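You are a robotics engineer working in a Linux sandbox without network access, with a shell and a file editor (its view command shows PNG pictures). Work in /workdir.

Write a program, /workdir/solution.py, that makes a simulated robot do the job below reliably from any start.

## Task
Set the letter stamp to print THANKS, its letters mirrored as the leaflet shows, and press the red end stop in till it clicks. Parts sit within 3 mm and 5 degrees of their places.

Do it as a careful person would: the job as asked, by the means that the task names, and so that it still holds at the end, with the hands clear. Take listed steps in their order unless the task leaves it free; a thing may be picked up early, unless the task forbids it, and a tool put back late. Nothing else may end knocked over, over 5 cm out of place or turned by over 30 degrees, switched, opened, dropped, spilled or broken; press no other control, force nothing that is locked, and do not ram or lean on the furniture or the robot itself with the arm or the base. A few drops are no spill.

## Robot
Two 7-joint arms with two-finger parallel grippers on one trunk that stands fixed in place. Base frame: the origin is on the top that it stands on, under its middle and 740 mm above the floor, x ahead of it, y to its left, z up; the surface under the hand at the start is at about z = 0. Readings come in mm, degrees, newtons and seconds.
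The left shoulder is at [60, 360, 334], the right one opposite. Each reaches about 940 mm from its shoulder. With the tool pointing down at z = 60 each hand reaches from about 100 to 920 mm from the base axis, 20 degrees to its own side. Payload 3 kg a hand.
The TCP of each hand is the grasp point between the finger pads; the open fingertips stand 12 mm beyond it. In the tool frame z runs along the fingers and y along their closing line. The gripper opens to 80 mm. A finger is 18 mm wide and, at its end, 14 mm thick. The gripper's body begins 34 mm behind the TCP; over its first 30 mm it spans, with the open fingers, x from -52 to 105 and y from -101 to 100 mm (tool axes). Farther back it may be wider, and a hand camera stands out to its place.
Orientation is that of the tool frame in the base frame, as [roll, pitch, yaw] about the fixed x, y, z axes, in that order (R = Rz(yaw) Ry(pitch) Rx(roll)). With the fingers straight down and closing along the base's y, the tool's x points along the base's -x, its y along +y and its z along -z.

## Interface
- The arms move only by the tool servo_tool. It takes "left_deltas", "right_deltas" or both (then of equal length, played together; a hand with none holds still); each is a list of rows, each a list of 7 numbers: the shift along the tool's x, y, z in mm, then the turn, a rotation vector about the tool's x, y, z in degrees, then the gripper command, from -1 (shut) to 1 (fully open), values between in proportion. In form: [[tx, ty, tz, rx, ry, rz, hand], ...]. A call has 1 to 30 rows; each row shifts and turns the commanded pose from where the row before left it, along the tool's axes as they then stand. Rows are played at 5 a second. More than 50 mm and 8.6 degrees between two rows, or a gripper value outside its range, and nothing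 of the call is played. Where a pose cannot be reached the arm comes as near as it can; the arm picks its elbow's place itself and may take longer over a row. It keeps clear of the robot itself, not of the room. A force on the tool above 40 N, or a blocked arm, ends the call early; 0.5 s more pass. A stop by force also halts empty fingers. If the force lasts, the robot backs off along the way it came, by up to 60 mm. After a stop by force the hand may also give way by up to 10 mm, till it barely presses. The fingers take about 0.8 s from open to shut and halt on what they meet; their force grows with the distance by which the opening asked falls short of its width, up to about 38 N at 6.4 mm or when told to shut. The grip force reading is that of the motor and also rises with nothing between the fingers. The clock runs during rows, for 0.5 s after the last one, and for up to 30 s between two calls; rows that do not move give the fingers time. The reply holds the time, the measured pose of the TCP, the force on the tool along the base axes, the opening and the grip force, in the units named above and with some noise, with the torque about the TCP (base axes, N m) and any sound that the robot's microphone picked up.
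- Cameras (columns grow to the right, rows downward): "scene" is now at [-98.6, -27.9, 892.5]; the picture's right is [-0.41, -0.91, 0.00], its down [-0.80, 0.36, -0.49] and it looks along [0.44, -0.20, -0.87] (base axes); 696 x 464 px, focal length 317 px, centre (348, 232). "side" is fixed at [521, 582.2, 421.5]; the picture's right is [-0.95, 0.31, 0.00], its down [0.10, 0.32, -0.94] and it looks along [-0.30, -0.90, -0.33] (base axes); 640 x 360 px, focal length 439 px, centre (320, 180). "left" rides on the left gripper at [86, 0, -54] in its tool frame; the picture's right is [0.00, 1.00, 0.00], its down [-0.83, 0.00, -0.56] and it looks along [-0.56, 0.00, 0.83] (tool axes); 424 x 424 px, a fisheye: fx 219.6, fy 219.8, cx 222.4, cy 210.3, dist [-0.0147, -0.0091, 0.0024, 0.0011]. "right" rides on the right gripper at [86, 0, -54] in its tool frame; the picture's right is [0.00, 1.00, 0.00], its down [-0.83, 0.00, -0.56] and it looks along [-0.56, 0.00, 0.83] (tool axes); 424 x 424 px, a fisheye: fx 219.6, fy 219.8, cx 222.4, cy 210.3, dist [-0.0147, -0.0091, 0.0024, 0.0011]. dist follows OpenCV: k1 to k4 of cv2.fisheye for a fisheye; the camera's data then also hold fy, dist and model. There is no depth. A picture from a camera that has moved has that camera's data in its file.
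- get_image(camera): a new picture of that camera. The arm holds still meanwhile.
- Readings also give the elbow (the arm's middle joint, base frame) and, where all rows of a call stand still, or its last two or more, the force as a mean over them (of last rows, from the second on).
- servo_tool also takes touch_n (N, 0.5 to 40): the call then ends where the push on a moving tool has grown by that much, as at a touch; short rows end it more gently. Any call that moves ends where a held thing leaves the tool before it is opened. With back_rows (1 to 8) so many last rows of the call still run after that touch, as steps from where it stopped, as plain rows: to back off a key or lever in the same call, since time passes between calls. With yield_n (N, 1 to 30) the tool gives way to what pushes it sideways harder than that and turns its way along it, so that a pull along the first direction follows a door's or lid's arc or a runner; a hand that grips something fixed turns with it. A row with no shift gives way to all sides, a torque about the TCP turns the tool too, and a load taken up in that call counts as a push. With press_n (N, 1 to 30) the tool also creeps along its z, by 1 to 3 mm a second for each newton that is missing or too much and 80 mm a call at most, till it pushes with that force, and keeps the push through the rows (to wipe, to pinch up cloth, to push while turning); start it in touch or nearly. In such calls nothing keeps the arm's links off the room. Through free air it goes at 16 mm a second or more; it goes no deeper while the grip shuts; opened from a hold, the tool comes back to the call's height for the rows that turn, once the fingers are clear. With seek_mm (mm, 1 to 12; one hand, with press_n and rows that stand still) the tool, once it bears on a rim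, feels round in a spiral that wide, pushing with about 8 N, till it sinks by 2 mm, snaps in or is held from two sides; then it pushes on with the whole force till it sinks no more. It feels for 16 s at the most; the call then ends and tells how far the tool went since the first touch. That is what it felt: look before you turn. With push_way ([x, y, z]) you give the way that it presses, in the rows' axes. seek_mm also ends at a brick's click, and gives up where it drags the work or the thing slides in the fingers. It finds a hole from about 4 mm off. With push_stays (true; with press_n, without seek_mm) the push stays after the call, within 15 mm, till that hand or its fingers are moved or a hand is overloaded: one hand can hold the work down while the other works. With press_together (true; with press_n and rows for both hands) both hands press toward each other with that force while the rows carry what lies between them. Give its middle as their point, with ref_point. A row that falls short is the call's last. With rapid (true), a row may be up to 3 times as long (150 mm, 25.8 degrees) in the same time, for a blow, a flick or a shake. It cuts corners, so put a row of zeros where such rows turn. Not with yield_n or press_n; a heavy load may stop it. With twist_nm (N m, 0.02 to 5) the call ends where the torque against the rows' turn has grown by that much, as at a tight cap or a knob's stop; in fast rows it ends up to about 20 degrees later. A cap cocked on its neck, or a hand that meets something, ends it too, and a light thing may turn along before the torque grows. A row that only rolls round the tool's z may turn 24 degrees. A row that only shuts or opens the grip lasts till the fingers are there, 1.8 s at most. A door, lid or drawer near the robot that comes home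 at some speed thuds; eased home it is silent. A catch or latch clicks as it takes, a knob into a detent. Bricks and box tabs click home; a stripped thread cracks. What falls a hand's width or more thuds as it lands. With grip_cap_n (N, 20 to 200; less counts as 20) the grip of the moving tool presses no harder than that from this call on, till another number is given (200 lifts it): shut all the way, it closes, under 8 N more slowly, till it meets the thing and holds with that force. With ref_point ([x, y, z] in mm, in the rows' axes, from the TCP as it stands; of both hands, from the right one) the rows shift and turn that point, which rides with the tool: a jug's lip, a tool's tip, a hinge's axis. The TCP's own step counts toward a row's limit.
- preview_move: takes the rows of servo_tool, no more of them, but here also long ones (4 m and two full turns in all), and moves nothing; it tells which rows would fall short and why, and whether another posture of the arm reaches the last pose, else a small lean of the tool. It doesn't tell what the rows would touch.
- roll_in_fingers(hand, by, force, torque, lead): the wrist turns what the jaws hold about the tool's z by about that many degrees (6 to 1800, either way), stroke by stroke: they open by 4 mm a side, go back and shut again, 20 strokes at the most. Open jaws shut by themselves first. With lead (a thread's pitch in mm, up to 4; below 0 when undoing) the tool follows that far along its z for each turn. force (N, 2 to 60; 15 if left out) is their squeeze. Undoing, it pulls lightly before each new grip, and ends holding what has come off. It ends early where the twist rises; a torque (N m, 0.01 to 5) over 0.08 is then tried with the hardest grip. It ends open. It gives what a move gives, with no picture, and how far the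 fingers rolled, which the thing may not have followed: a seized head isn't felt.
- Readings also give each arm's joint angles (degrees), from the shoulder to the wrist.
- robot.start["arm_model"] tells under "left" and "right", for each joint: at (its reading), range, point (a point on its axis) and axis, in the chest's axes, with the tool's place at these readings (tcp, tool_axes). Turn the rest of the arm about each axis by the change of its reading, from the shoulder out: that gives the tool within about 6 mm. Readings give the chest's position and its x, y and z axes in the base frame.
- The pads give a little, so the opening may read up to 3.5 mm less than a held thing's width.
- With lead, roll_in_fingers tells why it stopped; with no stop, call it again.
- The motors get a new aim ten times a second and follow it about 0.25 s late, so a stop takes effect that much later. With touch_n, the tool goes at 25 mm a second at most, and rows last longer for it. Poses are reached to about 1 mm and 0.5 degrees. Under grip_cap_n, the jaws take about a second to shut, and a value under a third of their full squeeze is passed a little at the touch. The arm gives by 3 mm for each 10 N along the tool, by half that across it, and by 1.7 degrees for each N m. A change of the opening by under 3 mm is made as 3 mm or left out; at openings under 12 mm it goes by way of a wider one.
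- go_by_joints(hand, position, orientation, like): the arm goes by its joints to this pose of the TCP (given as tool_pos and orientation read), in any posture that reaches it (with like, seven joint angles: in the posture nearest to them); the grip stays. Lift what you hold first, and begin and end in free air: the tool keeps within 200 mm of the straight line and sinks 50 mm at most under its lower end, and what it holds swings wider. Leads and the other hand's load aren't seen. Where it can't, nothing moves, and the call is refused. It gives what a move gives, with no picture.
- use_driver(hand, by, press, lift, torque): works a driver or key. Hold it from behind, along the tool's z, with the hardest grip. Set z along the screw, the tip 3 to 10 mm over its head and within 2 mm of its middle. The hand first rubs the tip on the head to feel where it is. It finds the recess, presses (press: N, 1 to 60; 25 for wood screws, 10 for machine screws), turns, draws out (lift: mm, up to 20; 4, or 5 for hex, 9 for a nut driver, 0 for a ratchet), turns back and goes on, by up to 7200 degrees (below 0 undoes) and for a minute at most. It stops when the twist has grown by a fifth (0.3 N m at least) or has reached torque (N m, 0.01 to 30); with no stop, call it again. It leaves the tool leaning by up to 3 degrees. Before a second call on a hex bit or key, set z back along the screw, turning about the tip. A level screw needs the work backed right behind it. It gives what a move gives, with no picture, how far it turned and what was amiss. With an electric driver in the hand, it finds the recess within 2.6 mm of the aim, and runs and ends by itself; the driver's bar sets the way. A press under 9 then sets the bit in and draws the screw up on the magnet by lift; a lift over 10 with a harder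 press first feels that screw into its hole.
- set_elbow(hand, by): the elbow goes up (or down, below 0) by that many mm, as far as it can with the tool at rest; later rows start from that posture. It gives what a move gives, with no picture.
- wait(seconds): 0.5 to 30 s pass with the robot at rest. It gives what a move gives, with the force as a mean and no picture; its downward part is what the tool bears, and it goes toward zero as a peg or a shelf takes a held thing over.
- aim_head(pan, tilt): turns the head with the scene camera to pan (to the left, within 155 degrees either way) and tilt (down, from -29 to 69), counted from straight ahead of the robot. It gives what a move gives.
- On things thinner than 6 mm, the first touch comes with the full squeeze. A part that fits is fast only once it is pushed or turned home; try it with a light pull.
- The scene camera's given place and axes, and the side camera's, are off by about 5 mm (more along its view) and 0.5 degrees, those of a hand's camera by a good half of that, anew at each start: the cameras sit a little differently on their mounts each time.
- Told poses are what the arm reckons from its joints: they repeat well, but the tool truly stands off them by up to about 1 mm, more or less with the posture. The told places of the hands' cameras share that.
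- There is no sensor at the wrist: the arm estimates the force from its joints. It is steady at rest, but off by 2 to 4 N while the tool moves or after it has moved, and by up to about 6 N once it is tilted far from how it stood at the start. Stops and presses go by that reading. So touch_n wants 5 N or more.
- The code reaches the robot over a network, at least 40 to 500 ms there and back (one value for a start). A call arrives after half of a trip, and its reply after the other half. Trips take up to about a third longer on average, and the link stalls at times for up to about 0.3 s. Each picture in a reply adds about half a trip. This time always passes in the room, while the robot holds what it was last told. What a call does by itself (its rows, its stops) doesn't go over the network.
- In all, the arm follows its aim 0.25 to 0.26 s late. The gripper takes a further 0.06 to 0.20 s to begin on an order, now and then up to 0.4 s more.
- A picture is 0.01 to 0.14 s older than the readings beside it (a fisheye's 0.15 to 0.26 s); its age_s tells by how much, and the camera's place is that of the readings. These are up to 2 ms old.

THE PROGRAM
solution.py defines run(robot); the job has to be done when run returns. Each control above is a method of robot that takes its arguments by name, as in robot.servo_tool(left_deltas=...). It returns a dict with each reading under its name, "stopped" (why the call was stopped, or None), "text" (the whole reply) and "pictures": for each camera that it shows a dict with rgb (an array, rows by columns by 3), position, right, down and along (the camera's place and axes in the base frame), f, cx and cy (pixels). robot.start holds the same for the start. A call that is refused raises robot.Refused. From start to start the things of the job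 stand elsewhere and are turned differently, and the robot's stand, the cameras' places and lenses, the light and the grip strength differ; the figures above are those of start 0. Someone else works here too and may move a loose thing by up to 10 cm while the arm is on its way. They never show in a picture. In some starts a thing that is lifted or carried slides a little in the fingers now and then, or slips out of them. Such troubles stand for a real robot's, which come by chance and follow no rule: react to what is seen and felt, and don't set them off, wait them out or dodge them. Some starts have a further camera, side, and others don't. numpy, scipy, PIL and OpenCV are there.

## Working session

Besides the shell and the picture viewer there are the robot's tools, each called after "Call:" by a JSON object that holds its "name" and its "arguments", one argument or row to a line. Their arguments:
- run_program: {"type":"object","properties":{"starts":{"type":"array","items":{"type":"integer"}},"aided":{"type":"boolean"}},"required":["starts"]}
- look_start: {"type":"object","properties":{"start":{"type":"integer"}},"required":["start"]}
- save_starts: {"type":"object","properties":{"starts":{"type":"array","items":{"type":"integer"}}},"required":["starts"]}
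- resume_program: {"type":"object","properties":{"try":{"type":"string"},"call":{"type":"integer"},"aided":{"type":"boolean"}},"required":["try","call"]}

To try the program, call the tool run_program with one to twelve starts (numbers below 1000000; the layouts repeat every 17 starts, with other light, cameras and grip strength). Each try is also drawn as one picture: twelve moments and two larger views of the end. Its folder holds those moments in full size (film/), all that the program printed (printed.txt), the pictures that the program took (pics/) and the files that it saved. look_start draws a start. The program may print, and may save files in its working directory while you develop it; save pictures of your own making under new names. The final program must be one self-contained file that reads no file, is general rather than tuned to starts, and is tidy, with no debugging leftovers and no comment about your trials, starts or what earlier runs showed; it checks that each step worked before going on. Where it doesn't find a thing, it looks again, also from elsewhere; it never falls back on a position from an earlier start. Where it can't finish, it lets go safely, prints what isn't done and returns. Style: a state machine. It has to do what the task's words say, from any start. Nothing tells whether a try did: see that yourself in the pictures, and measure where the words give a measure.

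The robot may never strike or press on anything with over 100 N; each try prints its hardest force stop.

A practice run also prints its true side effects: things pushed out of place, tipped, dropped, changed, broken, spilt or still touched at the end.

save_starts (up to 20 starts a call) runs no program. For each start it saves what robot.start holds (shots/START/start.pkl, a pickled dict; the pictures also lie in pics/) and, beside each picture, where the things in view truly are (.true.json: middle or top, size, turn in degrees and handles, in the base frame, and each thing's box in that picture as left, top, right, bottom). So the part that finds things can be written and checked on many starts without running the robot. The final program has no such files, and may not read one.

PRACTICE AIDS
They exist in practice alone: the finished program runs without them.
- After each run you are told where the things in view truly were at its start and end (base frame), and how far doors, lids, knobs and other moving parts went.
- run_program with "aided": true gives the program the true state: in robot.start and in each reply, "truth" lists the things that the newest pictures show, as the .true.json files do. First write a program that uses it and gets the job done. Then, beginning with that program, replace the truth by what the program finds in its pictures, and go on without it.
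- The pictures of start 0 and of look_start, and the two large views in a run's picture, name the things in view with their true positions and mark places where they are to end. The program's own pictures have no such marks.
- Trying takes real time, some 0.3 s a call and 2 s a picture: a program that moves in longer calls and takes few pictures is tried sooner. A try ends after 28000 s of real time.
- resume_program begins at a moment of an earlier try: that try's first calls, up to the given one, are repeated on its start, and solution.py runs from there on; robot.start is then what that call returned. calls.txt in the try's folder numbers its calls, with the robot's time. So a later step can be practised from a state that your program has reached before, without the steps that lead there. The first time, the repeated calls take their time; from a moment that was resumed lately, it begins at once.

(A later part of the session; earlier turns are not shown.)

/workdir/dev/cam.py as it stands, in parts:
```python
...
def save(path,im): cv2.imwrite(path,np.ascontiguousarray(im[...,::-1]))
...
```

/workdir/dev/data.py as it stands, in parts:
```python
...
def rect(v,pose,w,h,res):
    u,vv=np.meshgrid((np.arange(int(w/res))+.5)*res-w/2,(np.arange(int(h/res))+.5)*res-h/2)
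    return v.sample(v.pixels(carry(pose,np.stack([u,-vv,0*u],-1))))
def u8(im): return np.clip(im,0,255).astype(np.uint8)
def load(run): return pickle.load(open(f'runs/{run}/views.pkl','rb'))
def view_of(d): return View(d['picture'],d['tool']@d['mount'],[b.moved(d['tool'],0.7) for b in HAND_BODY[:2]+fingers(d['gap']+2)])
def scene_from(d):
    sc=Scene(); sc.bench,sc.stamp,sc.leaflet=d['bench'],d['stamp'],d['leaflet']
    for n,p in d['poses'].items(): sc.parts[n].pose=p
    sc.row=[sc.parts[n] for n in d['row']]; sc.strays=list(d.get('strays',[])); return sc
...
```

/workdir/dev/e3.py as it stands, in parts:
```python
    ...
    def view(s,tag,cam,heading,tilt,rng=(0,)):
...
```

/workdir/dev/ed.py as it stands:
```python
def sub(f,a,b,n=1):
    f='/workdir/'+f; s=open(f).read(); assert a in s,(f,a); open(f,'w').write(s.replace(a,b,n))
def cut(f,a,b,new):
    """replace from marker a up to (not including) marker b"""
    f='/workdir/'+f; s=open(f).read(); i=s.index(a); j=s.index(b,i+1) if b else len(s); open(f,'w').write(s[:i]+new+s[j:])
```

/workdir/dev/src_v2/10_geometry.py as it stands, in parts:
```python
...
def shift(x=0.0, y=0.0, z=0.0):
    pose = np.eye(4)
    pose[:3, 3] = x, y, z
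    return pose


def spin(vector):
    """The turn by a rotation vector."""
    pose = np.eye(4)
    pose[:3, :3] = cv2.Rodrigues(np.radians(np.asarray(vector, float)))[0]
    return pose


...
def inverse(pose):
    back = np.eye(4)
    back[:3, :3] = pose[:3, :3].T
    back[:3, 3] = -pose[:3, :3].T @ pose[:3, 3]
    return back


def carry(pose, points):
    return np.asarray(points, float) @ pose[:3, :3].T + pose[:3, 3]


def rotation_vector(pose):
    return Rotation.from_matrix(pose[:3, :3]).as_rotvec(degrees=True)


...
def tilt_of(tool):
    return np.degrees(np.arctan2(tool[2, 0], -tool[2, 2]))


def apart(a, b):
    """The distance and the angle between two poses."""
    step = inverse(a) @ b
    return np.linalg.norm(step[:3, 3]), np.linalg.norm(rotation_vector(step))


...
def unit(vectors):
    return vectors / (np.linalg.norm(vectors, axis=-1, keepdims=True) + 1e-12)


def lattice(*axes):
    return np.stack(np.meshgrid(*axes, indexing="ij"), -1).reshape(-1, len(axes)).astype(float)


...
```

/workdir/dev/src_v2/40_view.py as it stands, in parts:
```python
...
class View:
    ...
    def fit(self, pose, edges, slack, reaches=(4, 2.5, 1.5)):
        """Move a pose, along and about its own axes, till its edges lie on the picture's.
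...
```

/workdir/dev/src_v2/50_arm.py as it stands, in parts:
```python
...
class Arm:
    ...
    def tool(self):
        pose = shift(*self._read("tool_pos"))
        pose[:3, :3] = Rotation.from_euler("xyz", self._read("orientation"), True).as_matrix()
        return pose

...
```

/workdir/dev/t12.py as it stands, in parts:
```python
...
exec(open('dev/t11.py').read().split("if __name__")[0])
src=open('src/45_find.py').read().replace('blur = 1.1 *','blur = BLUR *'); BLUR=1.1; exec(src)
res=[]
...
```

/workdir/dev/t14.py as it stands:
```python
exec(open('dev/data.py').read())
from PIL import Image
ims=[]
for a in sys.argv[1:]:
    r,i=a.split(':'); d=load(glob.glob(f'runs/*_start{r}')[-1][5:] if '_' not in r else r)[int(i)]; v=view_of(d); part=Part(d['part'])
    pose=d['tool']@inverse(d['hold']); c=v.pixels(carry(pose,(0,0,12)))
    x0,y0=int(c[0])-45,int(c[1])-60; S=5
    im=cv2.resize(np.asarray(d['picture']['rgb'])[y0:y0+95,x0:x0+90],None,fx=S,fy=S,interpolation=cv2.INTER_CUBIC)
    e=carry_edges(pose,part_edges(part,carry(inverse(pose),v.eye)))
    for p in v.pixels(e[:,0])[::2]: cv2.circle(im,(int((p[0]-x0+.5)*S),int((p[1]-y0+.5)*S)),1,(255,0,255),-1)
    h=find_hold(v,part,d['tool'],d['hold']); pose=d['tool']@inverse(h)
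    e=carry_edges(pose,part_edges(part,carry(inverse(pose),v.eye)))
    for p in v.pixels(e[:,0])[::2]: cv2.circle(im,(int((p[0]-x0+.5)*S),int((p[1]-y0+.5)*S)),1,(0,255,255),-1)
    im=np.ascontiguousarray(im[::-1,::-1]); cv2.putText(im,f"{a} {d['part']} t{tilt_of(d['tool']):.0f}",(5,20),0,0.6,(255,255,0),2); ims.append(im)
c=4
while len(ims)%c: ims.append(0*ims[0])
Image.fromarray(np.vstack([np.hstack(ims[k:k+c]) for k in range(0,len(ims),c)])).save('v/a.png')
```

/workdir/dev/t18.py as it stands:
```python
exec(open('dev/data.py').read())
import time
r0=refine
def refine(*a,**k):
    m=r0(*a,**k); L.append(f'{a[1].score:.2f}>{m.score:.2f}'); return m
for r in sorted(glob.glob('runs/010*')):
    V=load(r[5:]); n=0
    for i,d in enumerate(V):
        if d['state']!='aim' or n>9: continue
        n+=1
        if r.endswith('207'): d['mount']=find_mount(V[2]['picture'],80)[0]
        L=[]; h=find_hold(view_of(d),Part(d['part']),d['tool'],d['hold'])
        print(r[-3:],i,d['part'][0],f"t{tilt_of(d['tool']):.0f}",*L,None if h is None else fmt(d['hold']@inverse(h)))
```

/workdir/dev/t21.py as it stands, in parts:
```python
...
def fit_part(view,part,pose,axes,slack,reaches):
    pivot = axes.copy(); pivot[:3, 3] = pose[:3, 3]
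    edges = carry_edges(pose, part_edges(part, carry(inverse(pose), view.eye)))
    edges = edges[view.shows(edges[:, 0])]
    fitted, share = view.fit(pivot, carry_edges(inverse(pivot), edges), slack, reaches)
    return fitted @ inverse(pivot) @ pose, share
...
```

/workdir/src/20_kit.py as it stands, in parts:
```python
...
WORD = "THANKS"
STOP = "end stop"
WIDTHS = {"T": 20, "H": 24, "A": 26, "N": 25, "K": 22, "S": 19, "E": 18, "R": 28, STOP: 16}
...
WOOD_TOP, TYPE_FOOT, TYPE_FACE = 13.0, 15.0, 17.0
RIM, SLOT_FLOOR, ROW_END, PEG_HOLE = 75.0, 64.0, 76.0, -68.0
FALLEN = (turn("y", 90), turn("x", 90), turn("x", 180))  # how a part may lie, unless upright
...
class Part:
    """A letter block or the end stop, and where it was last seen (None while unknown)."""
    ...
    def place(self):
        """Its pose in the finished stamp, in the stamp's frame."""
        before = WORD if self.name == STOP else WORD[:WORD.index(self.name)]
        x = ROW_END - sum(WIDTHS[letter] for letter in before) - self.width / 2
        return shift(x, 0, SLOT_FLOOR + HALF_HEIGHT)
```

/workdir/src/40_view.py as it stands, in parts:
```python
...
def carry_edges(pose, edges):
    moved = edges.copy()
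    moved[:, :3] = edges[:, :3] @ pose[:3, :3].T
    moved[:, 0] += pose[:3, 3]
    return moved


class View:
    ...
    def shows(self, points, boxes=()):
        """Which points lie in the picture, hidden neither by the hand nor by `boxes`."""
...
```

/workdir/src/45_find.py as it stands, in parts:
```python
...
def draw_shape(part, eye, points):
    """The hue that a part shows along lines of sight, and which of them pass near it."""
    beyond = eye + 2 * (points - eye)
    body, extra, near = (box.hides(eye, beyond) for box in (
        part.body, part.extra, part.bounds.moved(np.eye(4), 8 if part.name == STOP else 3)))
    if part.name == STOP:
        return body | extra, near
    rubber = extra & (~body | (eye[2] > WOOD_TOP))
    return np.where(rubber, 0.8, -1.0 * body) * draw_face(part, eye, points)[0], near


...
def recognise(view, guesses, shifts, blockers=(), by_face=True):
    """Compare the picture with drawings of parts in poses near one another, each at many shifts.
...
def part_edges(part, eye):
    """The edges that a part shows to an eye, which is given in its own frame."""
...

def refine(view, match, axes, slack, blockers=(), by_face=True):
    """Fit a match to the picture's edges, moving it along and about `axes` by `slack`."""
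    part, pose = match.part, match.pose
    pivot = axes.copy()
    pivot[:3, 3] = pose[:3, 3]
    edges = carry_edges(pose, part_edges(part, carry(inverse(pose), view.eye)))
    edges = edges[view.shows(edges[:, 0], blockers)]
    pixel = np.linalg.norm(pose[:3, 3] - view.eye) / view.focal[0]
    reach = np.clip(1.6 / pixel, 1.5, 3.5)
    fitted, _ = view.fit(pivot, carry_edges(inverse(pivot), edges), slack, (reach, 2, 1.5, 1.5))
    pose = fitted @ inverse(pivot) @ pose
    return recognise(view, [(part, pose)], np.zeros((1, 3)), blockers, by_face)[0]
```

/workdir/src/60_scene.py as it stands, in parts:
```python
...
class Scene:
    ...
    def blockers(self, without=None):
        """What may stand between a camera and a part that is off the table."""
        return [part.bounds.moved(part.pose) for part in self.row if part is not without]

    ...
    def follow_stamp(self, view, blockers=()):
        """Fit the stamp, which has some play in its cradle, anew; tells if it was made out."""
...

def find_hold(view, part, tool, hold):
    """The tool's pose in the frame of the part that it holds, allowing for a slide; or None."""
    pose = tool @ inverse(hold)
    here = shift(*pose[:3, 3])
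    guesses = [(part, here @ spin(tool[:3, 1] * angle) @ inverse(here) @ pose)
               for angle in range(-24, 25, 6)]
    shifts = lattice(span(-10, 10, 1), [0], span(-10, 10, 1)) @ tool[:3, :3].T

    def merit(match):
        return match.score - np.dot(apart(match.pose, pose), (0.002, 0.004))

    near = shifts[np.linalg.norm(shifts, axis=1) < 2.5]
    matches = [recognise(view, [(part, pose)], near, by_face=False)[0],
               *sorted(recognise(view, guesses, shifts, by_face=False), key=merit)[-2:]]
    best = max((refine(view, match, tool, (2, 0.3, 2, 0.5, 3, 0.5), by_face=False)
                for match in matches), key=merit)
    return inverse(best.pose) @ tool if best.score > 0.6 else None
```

```bash
cd /workdir && cat > dev/t22.py <<'E'
exec(open('dev/data.py').read())
from PIL import Image
ims=[]
for r in sorted(glob.glob('runs/010*')):
    V=load(r[5:]); n=0
    if r.endswith('207'): continue
    for i,d in enumerate(V):
        if d['stamp'] is None or d['state'] not in ('check_row','survey','approach','search') or STOP in d['row'] or (d['part']==STOP and d['state']=='check_row'): continue
        v=view_of(d); sc=scene_from(d); P=carry(sc.stamp,(-69,0,64))
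        e=carry(inverse(sc.stamp),v.eye)
        if e[2]>300 or not v.shows(P[None],sc.blockers())[0] or unit(v.eye-P)[2]<0.8: continue
        if not sc.follow_stamp(v): continue
        im=rect(v,sc.stamp@shift(-69,0,64),20,20,0.1)[...,0]
        g=cv2.GaussianBlur(im,(0,0),3); m=(g<(np.percentile(g,5)+np.median(g))/2); m[:25]=m[-25:]=0; m[:,:35]=m[:,-35:]=0
        ys,xs=np.nonzero(m)
        print(r[-3:],i,d['state'],'eye',e.round(),'hole',round(xs.mean()*.1-10-69,1),round(ys.mean()*.1-10,1),'diam',round(2*np.sqrt(m.sum()/np.pi)*.1,1))
        if len(ims)<24 and e[2]<260:
            im=np.ascontiguousarray(u8(rect(v,sc.stamp@shift(-69,0,64),30,30,0.125)*1.5)); cv2.drawMarker(im,(120,120),(0,255,0),0,8); ims.append(im)
c=6
while len(ims)%c: ims.append(0*ims[0])
Image.fromarray(np.vstack([np.hstack(ims[k:k+c]) for k in range(0,len(ims),c)])).save('v/a.png')
E
python3 dev/t22.py
```

```text
200 2 survey eye [-203.  -29.  290.] hole -69.2 0.8 diam 7.9
200 3 survey eye [ -3. -29. 290.] hole -69.5 0.7 diam 8.4
200 14 search eye [ -1.  92. 258.] hole -69.1 -0.2 diam 8.2
200 17 search eye [ -0. -28. 258.] hole -69.4 0.5 diam 8.0
200 19 search eye [-201.  -27.  259.] hole -69.3 0.4 diam 7.4
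200 24 search eye [-39.  39. 168.] hole -69.1 -0.2 diam 8.5
200 28 search eye [ -1.  93. 258.] hole -69.2 -0.2 diam 8.1
200 30 search eye [ -1. -27. 258.] hole -69.5 0.5 diam 8.1
200 32 search eye [ -7.  42. 168.] hole -68.8 -0.1 diam 8.2
200 33 search eye [-201.  -28.  259.] hole -69.4 0.5 diam 7.4
200 36 search eye [-45.  41. 168.] hole -69.0 -0.2 diam 8.5
200 37 search eye [ -6.  42. 168.] hole -68.7 -0.1 diam 8.2
200 43 search eye [ -1.  92. 258.] hole -69.0 4.5 diam 7.6
200 45 search eye [  0. -28. 258.] hole -69.7 0.7 diam 8.0
200 47 search eye [-201.  -28.  259.] hole -69.1 0.4 diam 7.4
200 50 search eye [-33.  40. 169.] hole -68.8 -0.2 diam 8.5
200 51 search eye [ -7.  42. 168.] hole -68.9 -0.0 diam 8.3
200 57 search eye [  0.  92. 258.] hole -69.1 4.6 diam 7.6
200 60 search eye [ -1. -28. 258.] hole -69.4 0.7 diam 8.1
200 62 search eye [-200.  -28.  259.] hole -69.0 0.4 diam 7.4
200 65 search eye [-34.  39. 168.] hole -68.7 -0.2 diam 8.4
200 66 search eye [ -7.  42. 168.] hole -68.7 -0.1 diam 8.3
200 72 search eye [ -1.  92. 258.] hole -69.1 -0.2 diam 8.1
200 74 search eye [ -0. -28. 259.] hole -69.8 0.9 diam 7.7
200 76 search eye [-201.  -29.  258.] hole -69.3 0.3 diam 7.4
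200 79 search eye [-32.  39. 168.] hole -68.7 -0.1 diam 8.5
200 81 search eye [ -7.  42. 168.] hole -68.9 -0.1 diam 8.3
200 86 search eye [ -1.  92. 258.] hole -69.3 0.0 diam 8.2
200 89 search eye [ -0. -28. 259.] hole -69.6 1.0 diam 7.8
200 91 search eye [-201.  -28.  259.] hole -69.3 0.6 diam 7.5
200 94 search eye [-34.  39. 169.] hole -68.7 -0.2 diam 8.5
200 95 search eye [ -7.  43. 168.] hole -68.7 -0.1 diam 8.2
200 101 search eye [ -0.  92. 258.] hole -69.1 -0.1 diam 8.1
200 104 search eye [ -0. -28. 259.] hole -69.7 0.8 diam 7.9
200 106 search eye [-201.  -28.  258.] hole -69.4 0.4 diam 7.4
200 109 search eye [-36.  40. 168.] hole -69.0 -0.1 diam 8.5
200 110 search eye [ -7.  42. 168.] hole -68.9 -0.0 diam 8.3
200 116 search eye [ -1.  93. 258.] hole -69.1 -0.2 diam 8.1
200 118 search eye [ -1. -27. 259.] hole -69.6 0.7 diam 8.2
200 120 search eye [-201.  -28.  258.] hole -68.9 0.8 diam 7.4
200 123 search eye [-35.  39. 168.] hole -68.8 -0.1 diam 8.4
200 124 search eye [ -7.  42. 168.] hole -68.8 -0.0 diam 8.2
200 130 search eye [ -1.  92. 258.] hole -69.2 -0.3 diam 8.1
200 132 search eye [ -1. -28. 258.] hole -69.6 0.7 diam 8.1
200 134 search eye [-201.  -28.  258.] hole -69.0 0.7 diam 7.4
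200 137 search eye [-35.  39. 168.] hole -68.8 -0.1 diam 8.5
200 138 search eye [ -7.  42. 168.] hole -68.8 -0.0 diam 8.3
200 144 search eye [ -1.  92. 258.] hole -69.1 4.5 diam 7.7
200 147 search eye [ -1. -28. 258.] hole -69.9 0.7 diam 7.9
200 149 search eye [-200.  -28.  259.] hole -69.2 0.3 diam 7.4
200 152 search eye [-11.  42. 168.] hole -68.8 -0.1 diam 8.2
200 154 search eye [-44.  42. 169.] hole -68.9 -0.2 diam 8.6
200 159 search eye [ -1.  92. 258.] hole -69.2 4.5 diam 7.6
200 161 search eye [ -1. -28. 258.] hole -69.9 0.5 diam 7.9
200 163 search eye [-201.  -28.  259.] hole -69.0 0.5 diam 7.5
200 166 search eye [-35.  38. 168.] hole -68.8 -0.1 diam 8.5
200 172 search eye [ -1.  92. 258.] hole -69.1 -0.3 diam 8.1
200 174 search eye [ -0. -28. 258.] hole -69.7 0.6 diam 7.9
200 177 search eye [-201.  -28.  258.] hole -68.9 0.4 diam 7.4
200 180 search eye [-35.  39. 168.] hole -68.8 -0.0 diam 8.5
200 186 search eye [ -0.  92. 259.] hole -69.2 4.5 diam 7.7
200 188 search eye [ -1. -28. 258.] hole -69.5 0.6 diam 8.2
200 190 search eye [-201.  -28.  259.] hole -68.9 0.3 diam 7.4
200 193 search eye [-36.  39. 168.] hole -68.9 -0.1 diam 8.5
200 199 search eye [ -1.  92. 258.] hole -69.1 -0.3 diam 8.1
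200 202 search eye [ -0. -28. 258.] hole -69.9 0.5 diam 8.0
200 204 search eye [-201.  -28.  258.] hole -68.9 0.6 diam 7.4
200 207 search eye [-32.  40. 168.] hole -68.8 -0.1 diam 8.5
200 213 search eye [ -1.  92. 258.] hole -69.2 -0.3 diam 8.1
200 216 search eye [ -1. -28. 258.] hole -69.6 0.3 diam 8.1
200 218 search eye [-201.  -28.  259.] hole -69.0 0.5 diam 7.3
200 221 search eye [-35.  40. 169.] hole -68.8 -0.1 diam 8.5
200 227 search eye [ -1.  92. 258.] hole -69.2 -0.2 diam 8.1
200 229 search eye [ -1. -28. 258.] hole -69.6 0.3 diam 8.2
200 231 search eye [-201.  -28.  259.] hole -68.9 0.7 diam 7.4
201 2 survey eye [-202.  -33.  291.] hole -68.6 0.3 diam 7.7
201 3 survey eye [ -2. -32. 291.] hole -69.5 0.4 diam 7.9
201 10 check_row eye [-44.   2. 191.] hole -69.0 -0.0 diam 7.5
201 16 check_row eye [-93.   2. 192.] hole -70.4 0.7 diam 9.2
201 17 approach eye [-59.  18. 206.] hole -69.1 0.3 diam 8.6
201 18 approach eye [-82. -80. 198.] hole -68.6 0.5 diam 8.3
202 2 survey eye [-201.  -28.  286.] hole -69.0 0.5 diam 7.9
202 3 survey eye [ -2. -28. 286.] hole -70.3 0.2 diam 7.4
202 11 approach eye [-49.   3. 184.] hole -68.7 -0.2 diam 7.4
202 13 check_row eye [-38.   1. 187.] hole -68.5 0.1 diam 7.5
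202 14 approach eye [  1. -82. 208.] hole -70.7 1.7 diam 9.1
202 21 check_row eye [-90.   1. 186.] hole -71.7 0.1 diam 10.1
202 25 check_row eye [-90.   0. 215.] hole -70.9 0.6 diam 8.8
202 29 approach eye [-87. -21. 193.] hole -69.1 0.3 diam 7.8
203 2 survey eye [-204.  -28.  289.] hole -68.5 0.6 diam 7.7
203 3 survey eye [ -5. -30. 290.] hole -69.9 0.4 diam 7.8
203 7 check_row eye [ 25.   5. 231.] hole -68.8 -0.1 diam 7.6
203 8 approach eye [  1.  18. 193.] hole -68.9 0.2 diam 8.1
203 9 approach eye [-11.  -8. 193.] hole -69.4 0.4 diam 7.8
203 12 check_row eye [-31.   5. 207.] hole -69.8 -0.2 diam 8.0
203 19 check_row eye [ 26.  -3. 229.] hole -69.9 -0.1 diam 8.7
203 22 check_row eye [-129.    5.  166.] hole -69.8 1.1 diam 8.3
203 25 check_row eye [-139.    5.  189.] hole -68.8 2.3 diam 9.1
204 2 survey eye [-204.  -29.  289.] hole -69.2 0.2 diam 7.7
204 3 survey eye [ -4. -31. 289.] hole -70.0 0.2 diam 7.6
204 12 approach eye [-48.  26. 191.] hole -69.5 0.5 diam 8.1
204 13 approach eye [-61. -80. 196.] hole -69.4 0.5 diam 7.8
204 15 check_row eye [-56.   4. 205.] hole -68.9 0.1 diam 7.3
204 16 approach eye [ 13.  41. 204.] hole -69.0 0.1 diam 8.0
204 17 approach eye [-85. -55. 171.] hole -71.0 0.9 diam 9.9
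204 19 check_row eye [-80.   5. 206.] hole -69.7 0.7 diam 8.0
204 22 check_row eye [-119.    4.  185.] hole -69.2 1.0 diam 8.6
204 25 check_row eye [-128.    4.  205.] hole -69.2 -0.1 diam 7.7
205 2 survey eye [-200.  -28.  292.] hole -68.5 0.1 diam 7.8
205 3 survey eye [  0. -28. 292.] hole -69.7 0.6 diam 8.0
205 8 approach eye [-73.  23. 195.] hole -69.0 0.4 diam 8.1
205 14 check_row eye [-53.   0. 206.] hole -69.5 0.5 diam 8.0
205 16 approach eye [-10. -31. 199.] hole -68.8 0.3 diam 8.0
205 17 approach eye [-16. -52. 214.] hole -68.5 0.3 diam 7.6
205 19 check_row eye [ 43.   0. 227.] hole -69.1 -2.2 diam 7.7
205 24 check_row eye [ 22.  -1. 224.] hole -70.3 -1.4 diam 9.1
205 29 check_row eye [-137.    0.  190.] hole -68.6 -0.0 diam 7.5
206 2 survey eye [-202.  -28.  289.] hole -69.4 0.4 diam 8.0
206 3 survey eye [ -2. -28. 290.] hole -69.8 0.5 diam 8.0
206 7 check_row eye [-14.   2. 203.] hole -69.5 0.3 diam 8.0
206 13 check_row eye [-40.   2. 223.] hole -69.9 0.8 diam 7.9
206 16 check_row eye [-92.   2. 191.] hole -71.0 0.1 diam 8.1
206 23 approach eye [ -8. -32. 211.] hole -69.8 -0.1 diam 8.8
206 25 check_row eye [ -1.  -3. 220.] hole -74.1 -0.1 diam 7.4
206 26 approach eye [-60. -35. 185.] hole -70.8 -2.8 diam 6.2
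208 2 survey eye [-200.  -31.  290.] hole -68.9 -0.0 diam 7.8
208 3 survey eye [ -1. -31. 290.] hole -69.1 0.8 diam 7.7
208 10 approach eye [-29.  27. 193.] hole -69.2 0.3 diam 8.1
208 13 check_row eye [-43.   2. 190.] hole -68.8 0.4 diam 7.4
208 17 check_row eye [-70.  -0. 188.] hole -69.2 0.4 diam 7.8
208 20 check_row eye [-95.   0. 189.] hole -70.2 1.3 diam 8.5
208 23 check_row eye [-132.    0.  166.] hole -68.7 0.3 diam 7.6
208 24 approach eye [-147.   39.  213.] hole -69.5 -0.0 diam 8.2
208 26 check_row eye [-112.    0.  223.] hole -70.0 2.8 diam 9.4
209 2 survey eye [-200.  -28.  287.] hole -68.9 0.4 diam 7.8
209 3 survey eye [  0. -29. 287.] hole -69.2 0.3 diam 8.1
209 7 approach eye [-96.  69. 209.] hole -71.5 0.9 diam 9.6
209 13 check_row eye [-41.  -1. 187.] hole -68.4 0.2 diam 7.2
209 25 check_row eye [-129.   -1.  159.] hole -69.9 0.3 diam 7.8
209 28 check_row eye [-134.   -0.  190.] hole -70.5 0.8 diam 7.3
210 2 survey eye [-201.  -31.  294.] hole -68.0 0.4 diam 7.7
210 3 survey eye [ -1. -30. 294.] hole -69.8 0.3 diam 7.7
210 10 check_row eye [-46.   0. 192.] hole -68.9 -0.1 diam 7.8
210 15 search eye [ -0. -32. 263.] hole -70.0 0.5 diam 7.9
210 18 search eye [ -1.  87. 263.] hole -69.3 -0.3 diam 8.2
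210 19 search eye [-34.  34. 173.] hole -69.1 -0.2 diam 8.6
210 21 search eye [-201.  -33.  263.] hole -68.2 0.3 diam 7.4
210 27 search eye [-59.  37. 174.] hole -69.0 0.1 diam 8.5
210 28 search eye [-32.  37. 174.] hole -68.9 -0.2 diam 8.6
210 33 search eye [ -0. -32. 263.] hole -69.8 0.5 diam 7.9
210 36 search eye [ -1.  88. 263.] hole -69.3 4.6 diam 7.6
210 38 search eye [-200.  -34.  263.] hole -68.1 0.2 diam 7.4
210 44 search eye [-45.  37. 174.] hole -69.0 -0.1 diam 8.6
210 49 search eye [ -1. -32. 263.] hole -70.0 0.3 diam 7.8
210 52 search eye [ -1.  88. 263.] hole -69.2 -0.4 diam 8.2
210 54 search eye [-201.  -33.  263.] hole -68.6 0.4 diam 7.4
210 60 search eye [-65.  39. 174.] hole -69.0 0.1 diam 8.5
210 61 search eye [-38.  39. 173.] hole -69.1 -0.1 diam 8.5
210 62 search eye [-11.  39. 173.] hole -68.8 -0.2 diam 8.4
210 67 search eye [ -0. -32. 263.] hole -69.8 0.1 diam 7.9
210 70 search eye [ -2.  88. 263.] hole -69.3 -0.3 diam 8.2
210 72 search eye [-201.  -33.  263.] hole -68.2 0.5 diam 7.4
210 77 search eye [-72.  36. 173.] hole -69.1 0.2 diam 8.4
210 78 search eye [-32.  33. 174.] hole -68.9 -0.2 diam 8.6
210 79 search eye [ -3.  39. 173.] hole -68.8 -0.2 diam 8.3
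210 84 search eye [ -0. -32. 264.] hole -69.8 0.2 diam 8.1
210 87 search eye [ -1.  88. 264.] hole -69.3 -0.3 diam 8.2
210 89 search eye [-200.  -33.  264.] hole -68.2 0.4 diam 7.4
210 94 search eye [-52.  38. 173.] hole -69.1 0.0 diam 8.6
210 95 search eye [-25.  38. 173.] hole -68.8 -0.2 diam 8.5
210 101 search eye [ -0. -32. 263.] hole -70.0 0.4 diam 7.8
210 104 search eye [ -2.  88. 263.] hole -69.2 -0.3 diam 8.3
210 106 search eye [-200.  -33.  263.] hole -68.1 0.8 diam 7.3
210 112 search eye [-70.  36. 173.] hole -69.1 0.3 diam 8.4
210 113 search eye [-25.  39. 173.] hole -68.8 -0.2 diam 8.5
210 118 search eye [ -0. -32. 263.] hole -70.0 -0.0 diam 7.9
210 121 search eye [ -2.  88. 263.] hole -69.2 -0.1 diam 8.1
210 123 search eye [-201.  -33.  263.] hole -68.4 0.5 diam 7.5
210 129 search eye [-64.  39. 173.] hole -68.9 0.1 diam 8.5
210 130 search eye [ -2.  38. 173.] hole -68.8 -0.1 diam 8.3
210 135 search eye [ -1. -33. 263.] hole -69.7 0.3 diam 7.8
210 138 search eye [ -1.  87. 263.] hole -69.3 -0.3 diam 8.2
210 140 search eye [-200.  -33.  263.] hole -68.3 0.7 diam 7.4
210 144 search eye [-29.  39. 173.] hole -68.8 -0.3 diam 8.5
210 147 search eye [-81.  36. 173.] hole -68.3 0.3 diam 8.4
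210 148 search eye [-30.  39. 173.] hole -68.9 -0.2 diam 8.5
210 149 search eye [ -2.  39. 173.] hole -68.8 -0.1 diam 8.3
210 153 search eye [ -0. -32. 263.] hole -70.0 0.5 diam 7.6
210 156 search eye [ -1.  88. 263.] hole -69.2 -0.3 diam 8.2
210 158 search eye [-201.  -33.  263.] hole -68.4 0.4 diam 7.4
210 164 search eye [-77.  37. 173.] hole -68.8 0.3 diam 8.3
210 165 search eye [-14.  39. 173.] hole -68.8 -0.2 diam 8.4
210 170 search eye [ -0. -32. 263.] hole -69.7 0.1 diam 7.8
210 173 search eye [ -1.  88. 263.] hole -69.2 -0.2 diam 8.1
210 175 search eye [-200.  -33.  263.] hole -67.9 0.5 diam 7.4
210 180 search eye [-58.  36. 174.] hole -69.1 0.1 diam 8.5
210 181 search eye [-14.  39. 173.] hole -68.8 -0.3 diam 8.4
210 186 search eye [ -0. -32. 264.] hole -69.8 0.0 diam 7.8
210 189 search eye [ -1.  88. 263.] hole -69.3 -0.3 diam 8.3
210 192 search eye [-201.  -33.  264.] hole -68.1 0.7 diam 7.3
210 197 search eye [-65.  39. 173.] hole -69.1 0.1 diam 8.5
210 198 search eye [ -8.  39. 174.] hole -68.8 -0.1 diam 8.4
210 203 search eye [ -0. -33. 263.] hole -69.8 0.3 diam 7.9
210 206 search eye [ -2.  88. 263.] hole -69.3 -0.2 diam 8.3
210 208 search eye [-200.  -33.  264.] hole -68.2 0.4 diam 7.5
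210 213 search eye [-67.  36. 173.] hole -69.1 0.4 diam 8.4
210 214 search eye [-25.  39. 173.] hole -68.6 -0.3 diam 8.5
210 219 search eye [ -0. -32. 263.] hole -70.1 0.4 diam 7.7
210 222 search eye [ -0.  88. 263.] hole -69.2 -0.3 diam 8.3
210 224 search eye [-200.  -33.  263.] hole -68.3 0.6 diam 7.3
210 229 search eye [-68.  37. 174.] hole -69.1 0.2 diam 8.4
210 230 search eye [-42.  37. 173.] hole -69.1 -0.0 diam 8.6
210 231 search eye [ -5.  35. 174.] hole -68.8 -0.2 diam 8.3
210 236 search eye [ -0. -32. 263.] hole -69.7 0.3 diam 7.9
210 239 search eye [ -2.  88. 263.] hole -69.3 -0.2 diam 8.2
210 241 search eye [-201.  -33.  263.] hole -68.2 0.6 diam 7.4
210 246 search eye [-68.  37. 173.] hole -69.0 0.3 diam 8.5
210 247 search eye [-37.  38. 174.] hole -69.1 -0.3 diam 8.7
210 248 search eye [ -1.  38. 173.] hole -68.7 -0.1 diam 8.3
210 254 search eye [ -1. -32. 263.] hole -69.8 0.3 diam 7.8
210 257 search eye [ -1.  88. 264.] hole -69.2 -0.3 diam 8.1
210 259 search eye [-201.  -34.  263.] hole -68.2 0.7 diam 7.3
210 264 search eye [-83.  36. 173.] hole -68.2 0.2 diam 8.4
210 265 search eye [-55.  39. 173.] hole -69.0 0.1 diam 8.5
210 266 search eye [ -8.  39. 173.] hole -68.8 -0.2 diam 8.3
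210 271 search eye [ -0. -32. 263.] hole -69.7 0.1 diam 7.9
210 274 search eye [ -1.  88. 263.] hole -69.2 -0.2 diam 8.2
210 276 search eye [-201.  -33.  263.] hole -68.4 0.3 diam 7.5
211 2 survey eye [-202.  -30.  287.] hole -68.6 0.6 diam 7.9
211 3 survey eye [ -3. -31. 287.] hole -69.7 0.6 diam 7.8
211 7 approach eye [-21. -26. 191.] hole -68.7 0.3 diam 7.6
211 16 check_row eye [-55.   3. 203.] hole -69.0 0.1 diam 7.3
211 19 check_row eye [-93.   2. 185.] hole -70.8 0.9 diam 8.8
211 20 approach eye [-10.  32. 195.] hole -68.9 0.0 diam 8.2
211 22 check_row eye [-105.    3.  203.] hole -70.2 0.4 diam 8.4
211 25 check_row eye [  1.  -2. 219.] hole -73.7 0.0 diam 8.4
```

View /workdir/v/a.png

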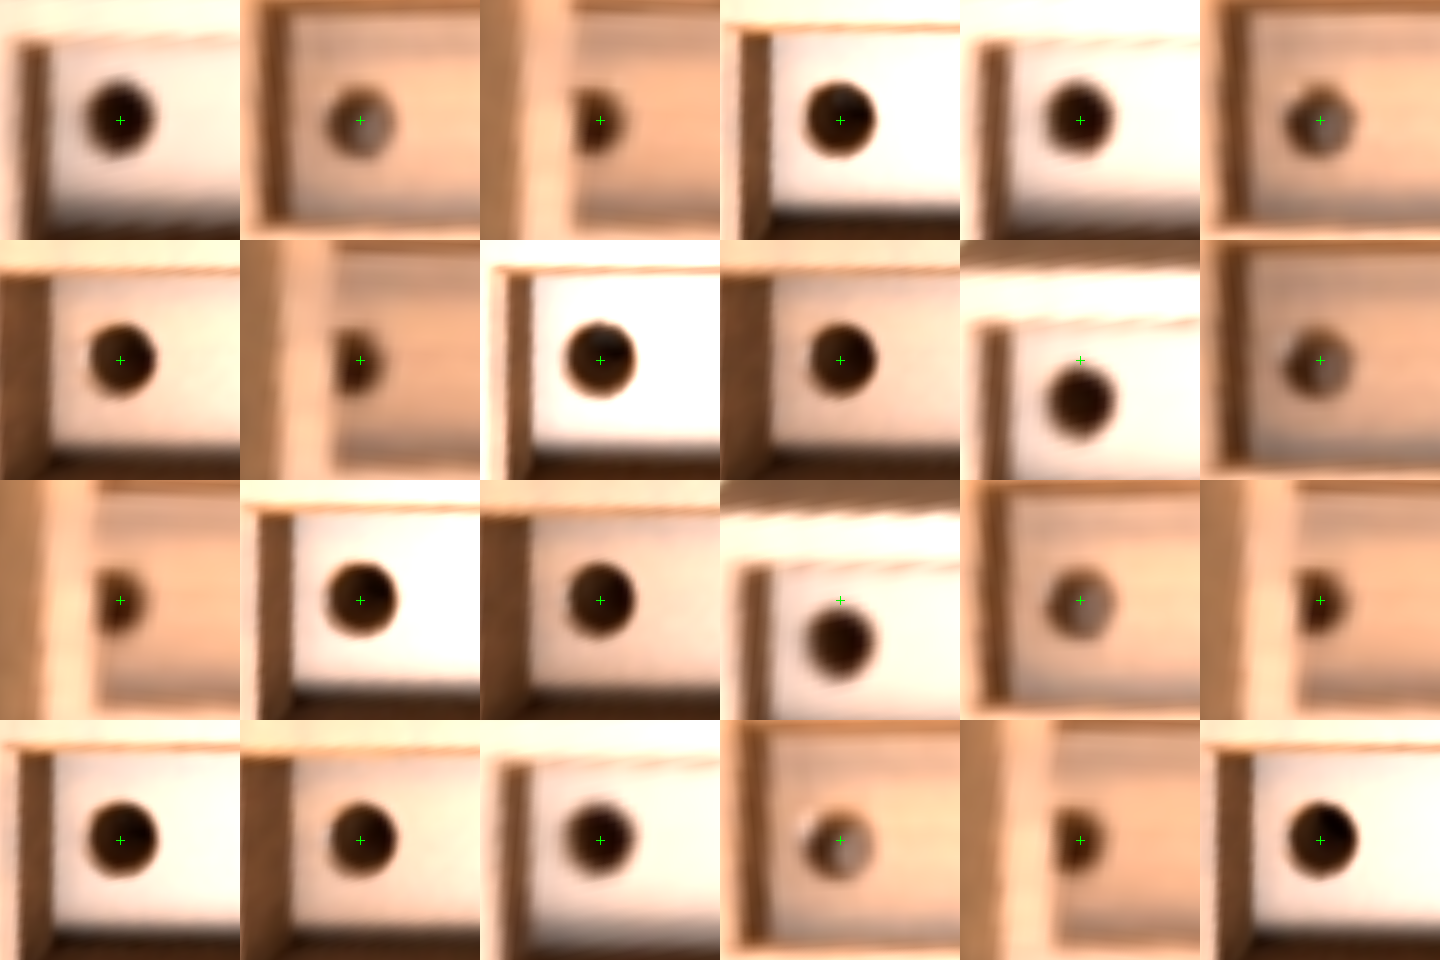

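```bash
cd /workdir && python3 - <<'E'
import json,glob
for t in json.load(open('shots/0/pics/000_side.true.json'))['things']: print({k:v for k,v in t.items() if k!='box'})
E
grep -hE -A4 "^GRIP" runs/010_start20[1-4]/trace.txt | grep -oE "gap[12][0-9.]+" | sort | uniq -c
```

```text
{'name': 'letter t block', 'centre': [189.0, -255.0, 15.0], 'size': [20.0, 26.0, 29.0], 'yaw': -29.0, 'tilt': 0, 'foot_top_z': [0.0, 29.0]}
{'name': 'letter h block', 'centre': [254.0, -324.0, 15.0], 'size': [24.0, 26.0, 29.0], 'yaw': -157.0, 'tilt': 0, 'foot_top_z': [0.0, 29.0]}
{'name': 'letter a block', 'centre': [427.0, -137.0, 15.0], 'size': [26.0, 26.0, 29.0], 'yaw': -96.0, 'tilt': 0, 'foot_top_z': [0.0, 29.0]}
{'name': 'letter n block', 'centre': [414.0, -225.0, 15.0], 'size': [25.0, 26.0, 29.0], 'yaw': 54.0, 'tilt': 0, 'foot_top_z': [0.0, 29.0]}
{'name': 'letter k block', 'centre': [340.0, -370.0, 15.0], 'size': [22.0, 26.0, 29.0], 'yaw': 7.0, 'tilt': 0, 'foot_top_z': [0.0, 29.0]}
{'name': 'letter s block', 'centre': [410.0, -317.0, 15.0], 'size': [19.0, 26.0, 29.0], 'yaw': 27.0, 'tilt': 0, 'foot_top_z': [0.0, 29.0]}
{'name': 'end stop', 'centre': [393.0, 58.0, 8.0], 'size': [16.0, 26.0, 34.0], 'yaw': 105.0, 'tilt': 90, 'foot_top_z': [0.0, 16.0]}
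{'name': 'letter r block', 'centre': [265.0, -377.0, 15.0], 'size': [28.0, 26.0, 29.0], 'yaw': -86.0, 'tilt': 0, 'foot_top_z': [0.0, 29.0]}
{'name': 'stamp leaflet', 'centre': [605.0, -103.0, 133.0], 'size': [420.0, 193.0, 265.0], 'yaw': -90.0, 'tilt': 0, 'foot_top_z': [0.0, 265.0]}
{'name': 'stamp holder', 'centre': [325.0, -172.0, 41.0], 'size': [169.0, 41.0, 69.0], 'yaw': -90.0, 'tilt': 0, 'foot_top_z': [6.0, 75.0]}
{'name': 'letter e block', 'centre': [335.0, 38.0, 15.0], 'size': [18.0, 26.0, 29.0], 'yaw': -96.0, 'tilt': 0, 'foot_top_z': [0.0, 29.0]}
      2 gap20.0
      2 gap21.3
      2 gap24.4
     30 gap25.2
     12 gap25.3
     22 gap25.5
      2 gap25.8
      2 gap25.9
```

```bash
cd /workdir && python3 - <<'E'
exec(open('/workdir/dev/ed.py').read())
cut('src/45_find.py','def refine(',None,'''def fit_part(view, part, pose, axes, slack, reaches, blockers=()):
    """Fit a part's pose to the picture's edges, moving it along and about `axes` by `slack`.

    Also tells the share of its edges that agree.
    """
    pivot = axes.copy()
    pivot[:3, 3] = pose[:3, 3]
    edges = carry_edges(pose, part_edges(part, carry(inverse(pose), view.eye)))
    edges = edges[view.shows(edges[:, 0], blockers)]
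    fitted, share = view.fit(pivot, carry_edges(inverse(pivot), edges), slack, reaches)
    return fitted @ inverse(pivot) @ pose, share


def refine(view, match, axes, slack, blockers=(), by_face=True):
    """A match fitted to the picture's edges and scored anew."""
    pixel = np.linalg.norm(match.pose[:3, 3] - view.eye) / view.focal[0]
    reaches = (np.clip(1.6 / pixel, 1.5, 3.5), 2, 1.5, 1.5)
    pose, _ = fit_part(view, match.part, match.pose, axes, slack, reaches, blockers)
    return recognise(view, [(match.part, pose)], np.zeros((1, 3)), blockers, by_face)[0]


def find_hold(view, part, tool, hold):
    """The tool's pose in the frame of the part that it holds, allowing for a slide; or None."""
    expected = tool @ inverse(hold)
    here = shift(*expected[:3, 3])
    fits = [fit_part(view, part, shift(*tool[:3, :3] @ slide) @ here @ spin(tool[:3, 1] * angle)
                     @ inverse(here) @ expected, tool, (2, 0.3, 2, 0.5, 1, 0.5), (5, 3, 1.5, 1.5))
            for angle in (0, -9, 9) for slide in lattice((0, -4, 4), [0], (0, -4, 4, 8))]
    pose, share = max(fits, key=lambda fitted: fitted[1] - 0.01 * sum(apart(fitted[0], expected)))
    return inverse(pose) @ tool if share > 0.6 else None


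''')
cut('src/60_scene.py','def find_hold(',None,'')
sub('src/20_kit.py','76.0, -68.0','76.0, -69.0')
sub('src/20_kit.py','''        before = WORD if self.name == STOP else WORD[:WORD.index(self.name)]
        x = ROW_END - sum(WIDTHS[letter] for letter in before) - self.width / 2
''','''        x = PEG_HOLE
        if self.name != STOP:
            x = ROW_END - sum(map(WIDTHS.get, WORD[:WORD.index(self.name)])) - self.width / 2
''')
E
sed -i 's/int(c\[1\])-60; S=5/int(c[1])-45; S=5/' dev/t14.py; python3 dev/t14.py 201:28 202:31 203:27 204:27 205:31 206:28 208:29 209:31
```

```text
(no output)
```

View /workdir/v/a.png

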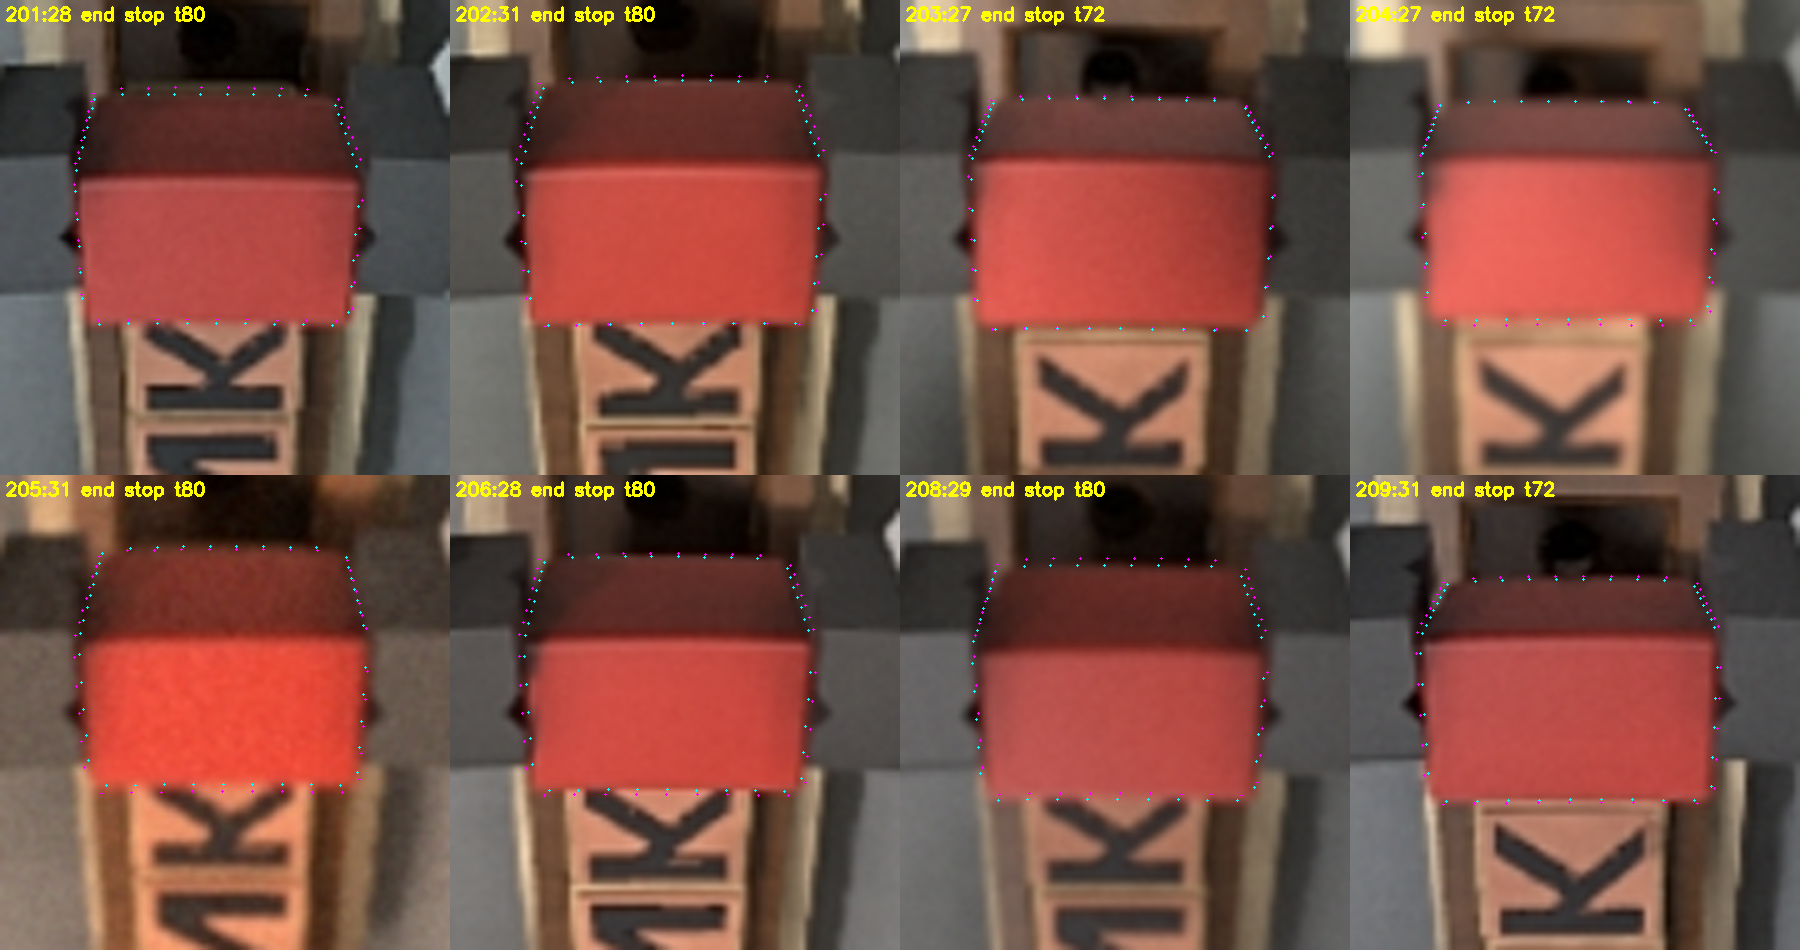

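```bash
cd /workdir && cat > dev/t23.py <<'E'
exec(open('dev/data.py').read())
s0=silhouette
D=[d for r in sorted(glob.glob('runs/010*'))+sorted(glob.glob('runs/007*')) for V in [load(r[5:])] for i,d in enumerate(V) if d['state']=='aim' and d['part']==STOP and V[i-1]['state']!='aim']
for inset in (0,0.2,0.3,0.4):
    def silhouette(box,eye,c):
        e=s0(box,eye,c); e[:,0]-=inset*e[:,2]; return e
    R=[]
    for d in D:
        h=find_hold(view_of(d),Part(STOP),d['tool'],d['hold']); c=d['hold']@inverse(h); R.append([*c[:3,3],rotation_vector(c)[1]])
    print(inset,np.mean(R,0),np.std(R,0),len(R))
E
python3 dev/t23.py
```

```text
0 [ 1.11 -0.02 -1.78 -1.88] [0.53 0.11 1.31 3.8 ] 13
0.2 [ 0.63 -0.12 -0.35 -1.15] [1.09 0.26 1.47 3.36] 13
0.3 [ 0.57 -0.1   0.02 -0.84] [1.28 0.21 1.7  3.46] 13
0.4 [ 0.49 -0.08 -0.09 -0.01] [1.31 0.19 1.88 2.7 ] 13
```

```bash
cd /workdir && cat >> dev/t23.py <<'E'
inset=0.25
for d in D:
    h=find_hold(view_of(d),Part(STOP),d['tool'],d['hold']); print(round(tilt_of(d['tool'])),fmt(d['hold']@inverse(h)))
E
sed -i 's/for inset in (0,0.2,0.3,0.4):/for inset in (0.25,):/' dev/t23.py; python3 dev/t23.py
```

```text
0.25 [ 0.23 -0.16  0.55 -1.71] [0.82 0.25 1.79 3.88] 13
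80 [ 0.69  0.01 -0.  ][-0.03  0.62 -0.01]
80 [-0.95 -0.45  2.43][ 0.12 -0.74  0.02]
72 [ 0.82  0.05 -1.8 ][ 0.23  1.4  -0.03]
72 [-0.6  -0.52  1.06][ 0.14 -0.3   0.06]
80 [-0.1   0.18 -0.92][ 0.05  1.02 -0.07]
80 [-0.52  0.13 -0.22][ 0.03  0.65 -0.06]
80 [-0.78 -0.47  1.29][ 0.04 -0.59  0.13]
80 [-0.02 -0.52  1.68][0.06 0.14 0.08]
72 [ 0.42 -0.05 -1.03][ 0.12  0.43 -0.05]
72 [ 0.92  0.09 -2.25][ 0.17  1.23 -0.08]
62 [ 1.38 -0.35  1.67][ 0.14 -8.89  0.05]
62 [ 1.81 -0.    0.77][ 0.01 -9.04 -0.08]
80 [-0.06 -0.17  4.53][-0.05 -8.15 -0.04]
```

```bash
cd /workdir && python3 - <<'E'
exec(open('/workdir/dev/ed.py').read())
sub('src/45_find.py','''    pose, share = max(fits, key=lambda fitted: fitted[1] - 0.01 * sum(apart(fitted[0], expected)))
''','''    pose, share = max(fits, key=lambda fit: fit[1] - np.dot(apart(fit[0], expected), (0.015, 0.03)))
''')
sub('src/45_find.py','''    if part.name == STOP:
        return edges[~part.extra''','''    if part.name == STOP:
        edges[:, 0] -= 0.2 * edges[:, 2]  # they are rounded
        return edges[~part.extra''')
E
sed -i 's/inset=0.25/inset=0/; s/(0.25,)/(0,)/' dev/t23.py; python3 dev/t23.py; python3 dev/t18.py | awk '{gsub(/[][]/," "); if (($5*$5+$7*$7)>4 || $9*$9>6) print}' | grep -v "^207"
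```

```text
0 [ 0.37 -0.13 -0.31  0.22] [0.96 0.25 1.16 0.57] 13
80 [0.38 0.   0.53][-0.07  0.24  0.02]
80 [ 0.8   0.04 -1.15][ 0.11  0.76 -0.1 ]
72 [ 0.19 -0.11 -0.04][0.22 0.71 0.03]
72 [ 0.15 -0.2  -1.21][0.06 0.4  0.15]
80 [ 0.07  0.17 -1.32][ 0.06  0.98 -0.07]
80 [-0.34  0.13 -0.63][ 0.02  0.53 -0.04]
80 [-0.8  -0.5   1.22][ 0.01 -0.69  0.14]
80 [ 0.21 -0.48  1.13][0.04 0.12 0.12]
72 [ 0.69 -0.02 -1.87][ 0.1   0.58 -0.01]
72 [-0.38 -0.55  1.5 ][ 0.14 -0.   -0.07]
62 [ 0.33 -0.31 -0.6 ][ 0.14 -0.29 -0.04]
62 [ 0.08 -0.11  0.53][0.04 0.57 0.04]
80 [ 3.37  0.22 -2.09][ 0.06 -1.05 -0.06]
203 21 K t-12  -0.26  0.06  0.17  0.2  2.48 0.02 
205 10 H t-12   0.85 -0.19 -1.83  0.22 2.   0.1  
205 18 N t24  -0.67  0.07 -3.12  -0.03  1.51  0.08 
205 26 S t36   0.65 -0.1  -4.57  -0.05  1.02  0.08 
206 6 T t12   1.53  0.03 -1.06  -0.26  2.54  0.02 
208 12 H t0   1.48 -0.15 -1.44   0.16 -0.01  0.07 
```

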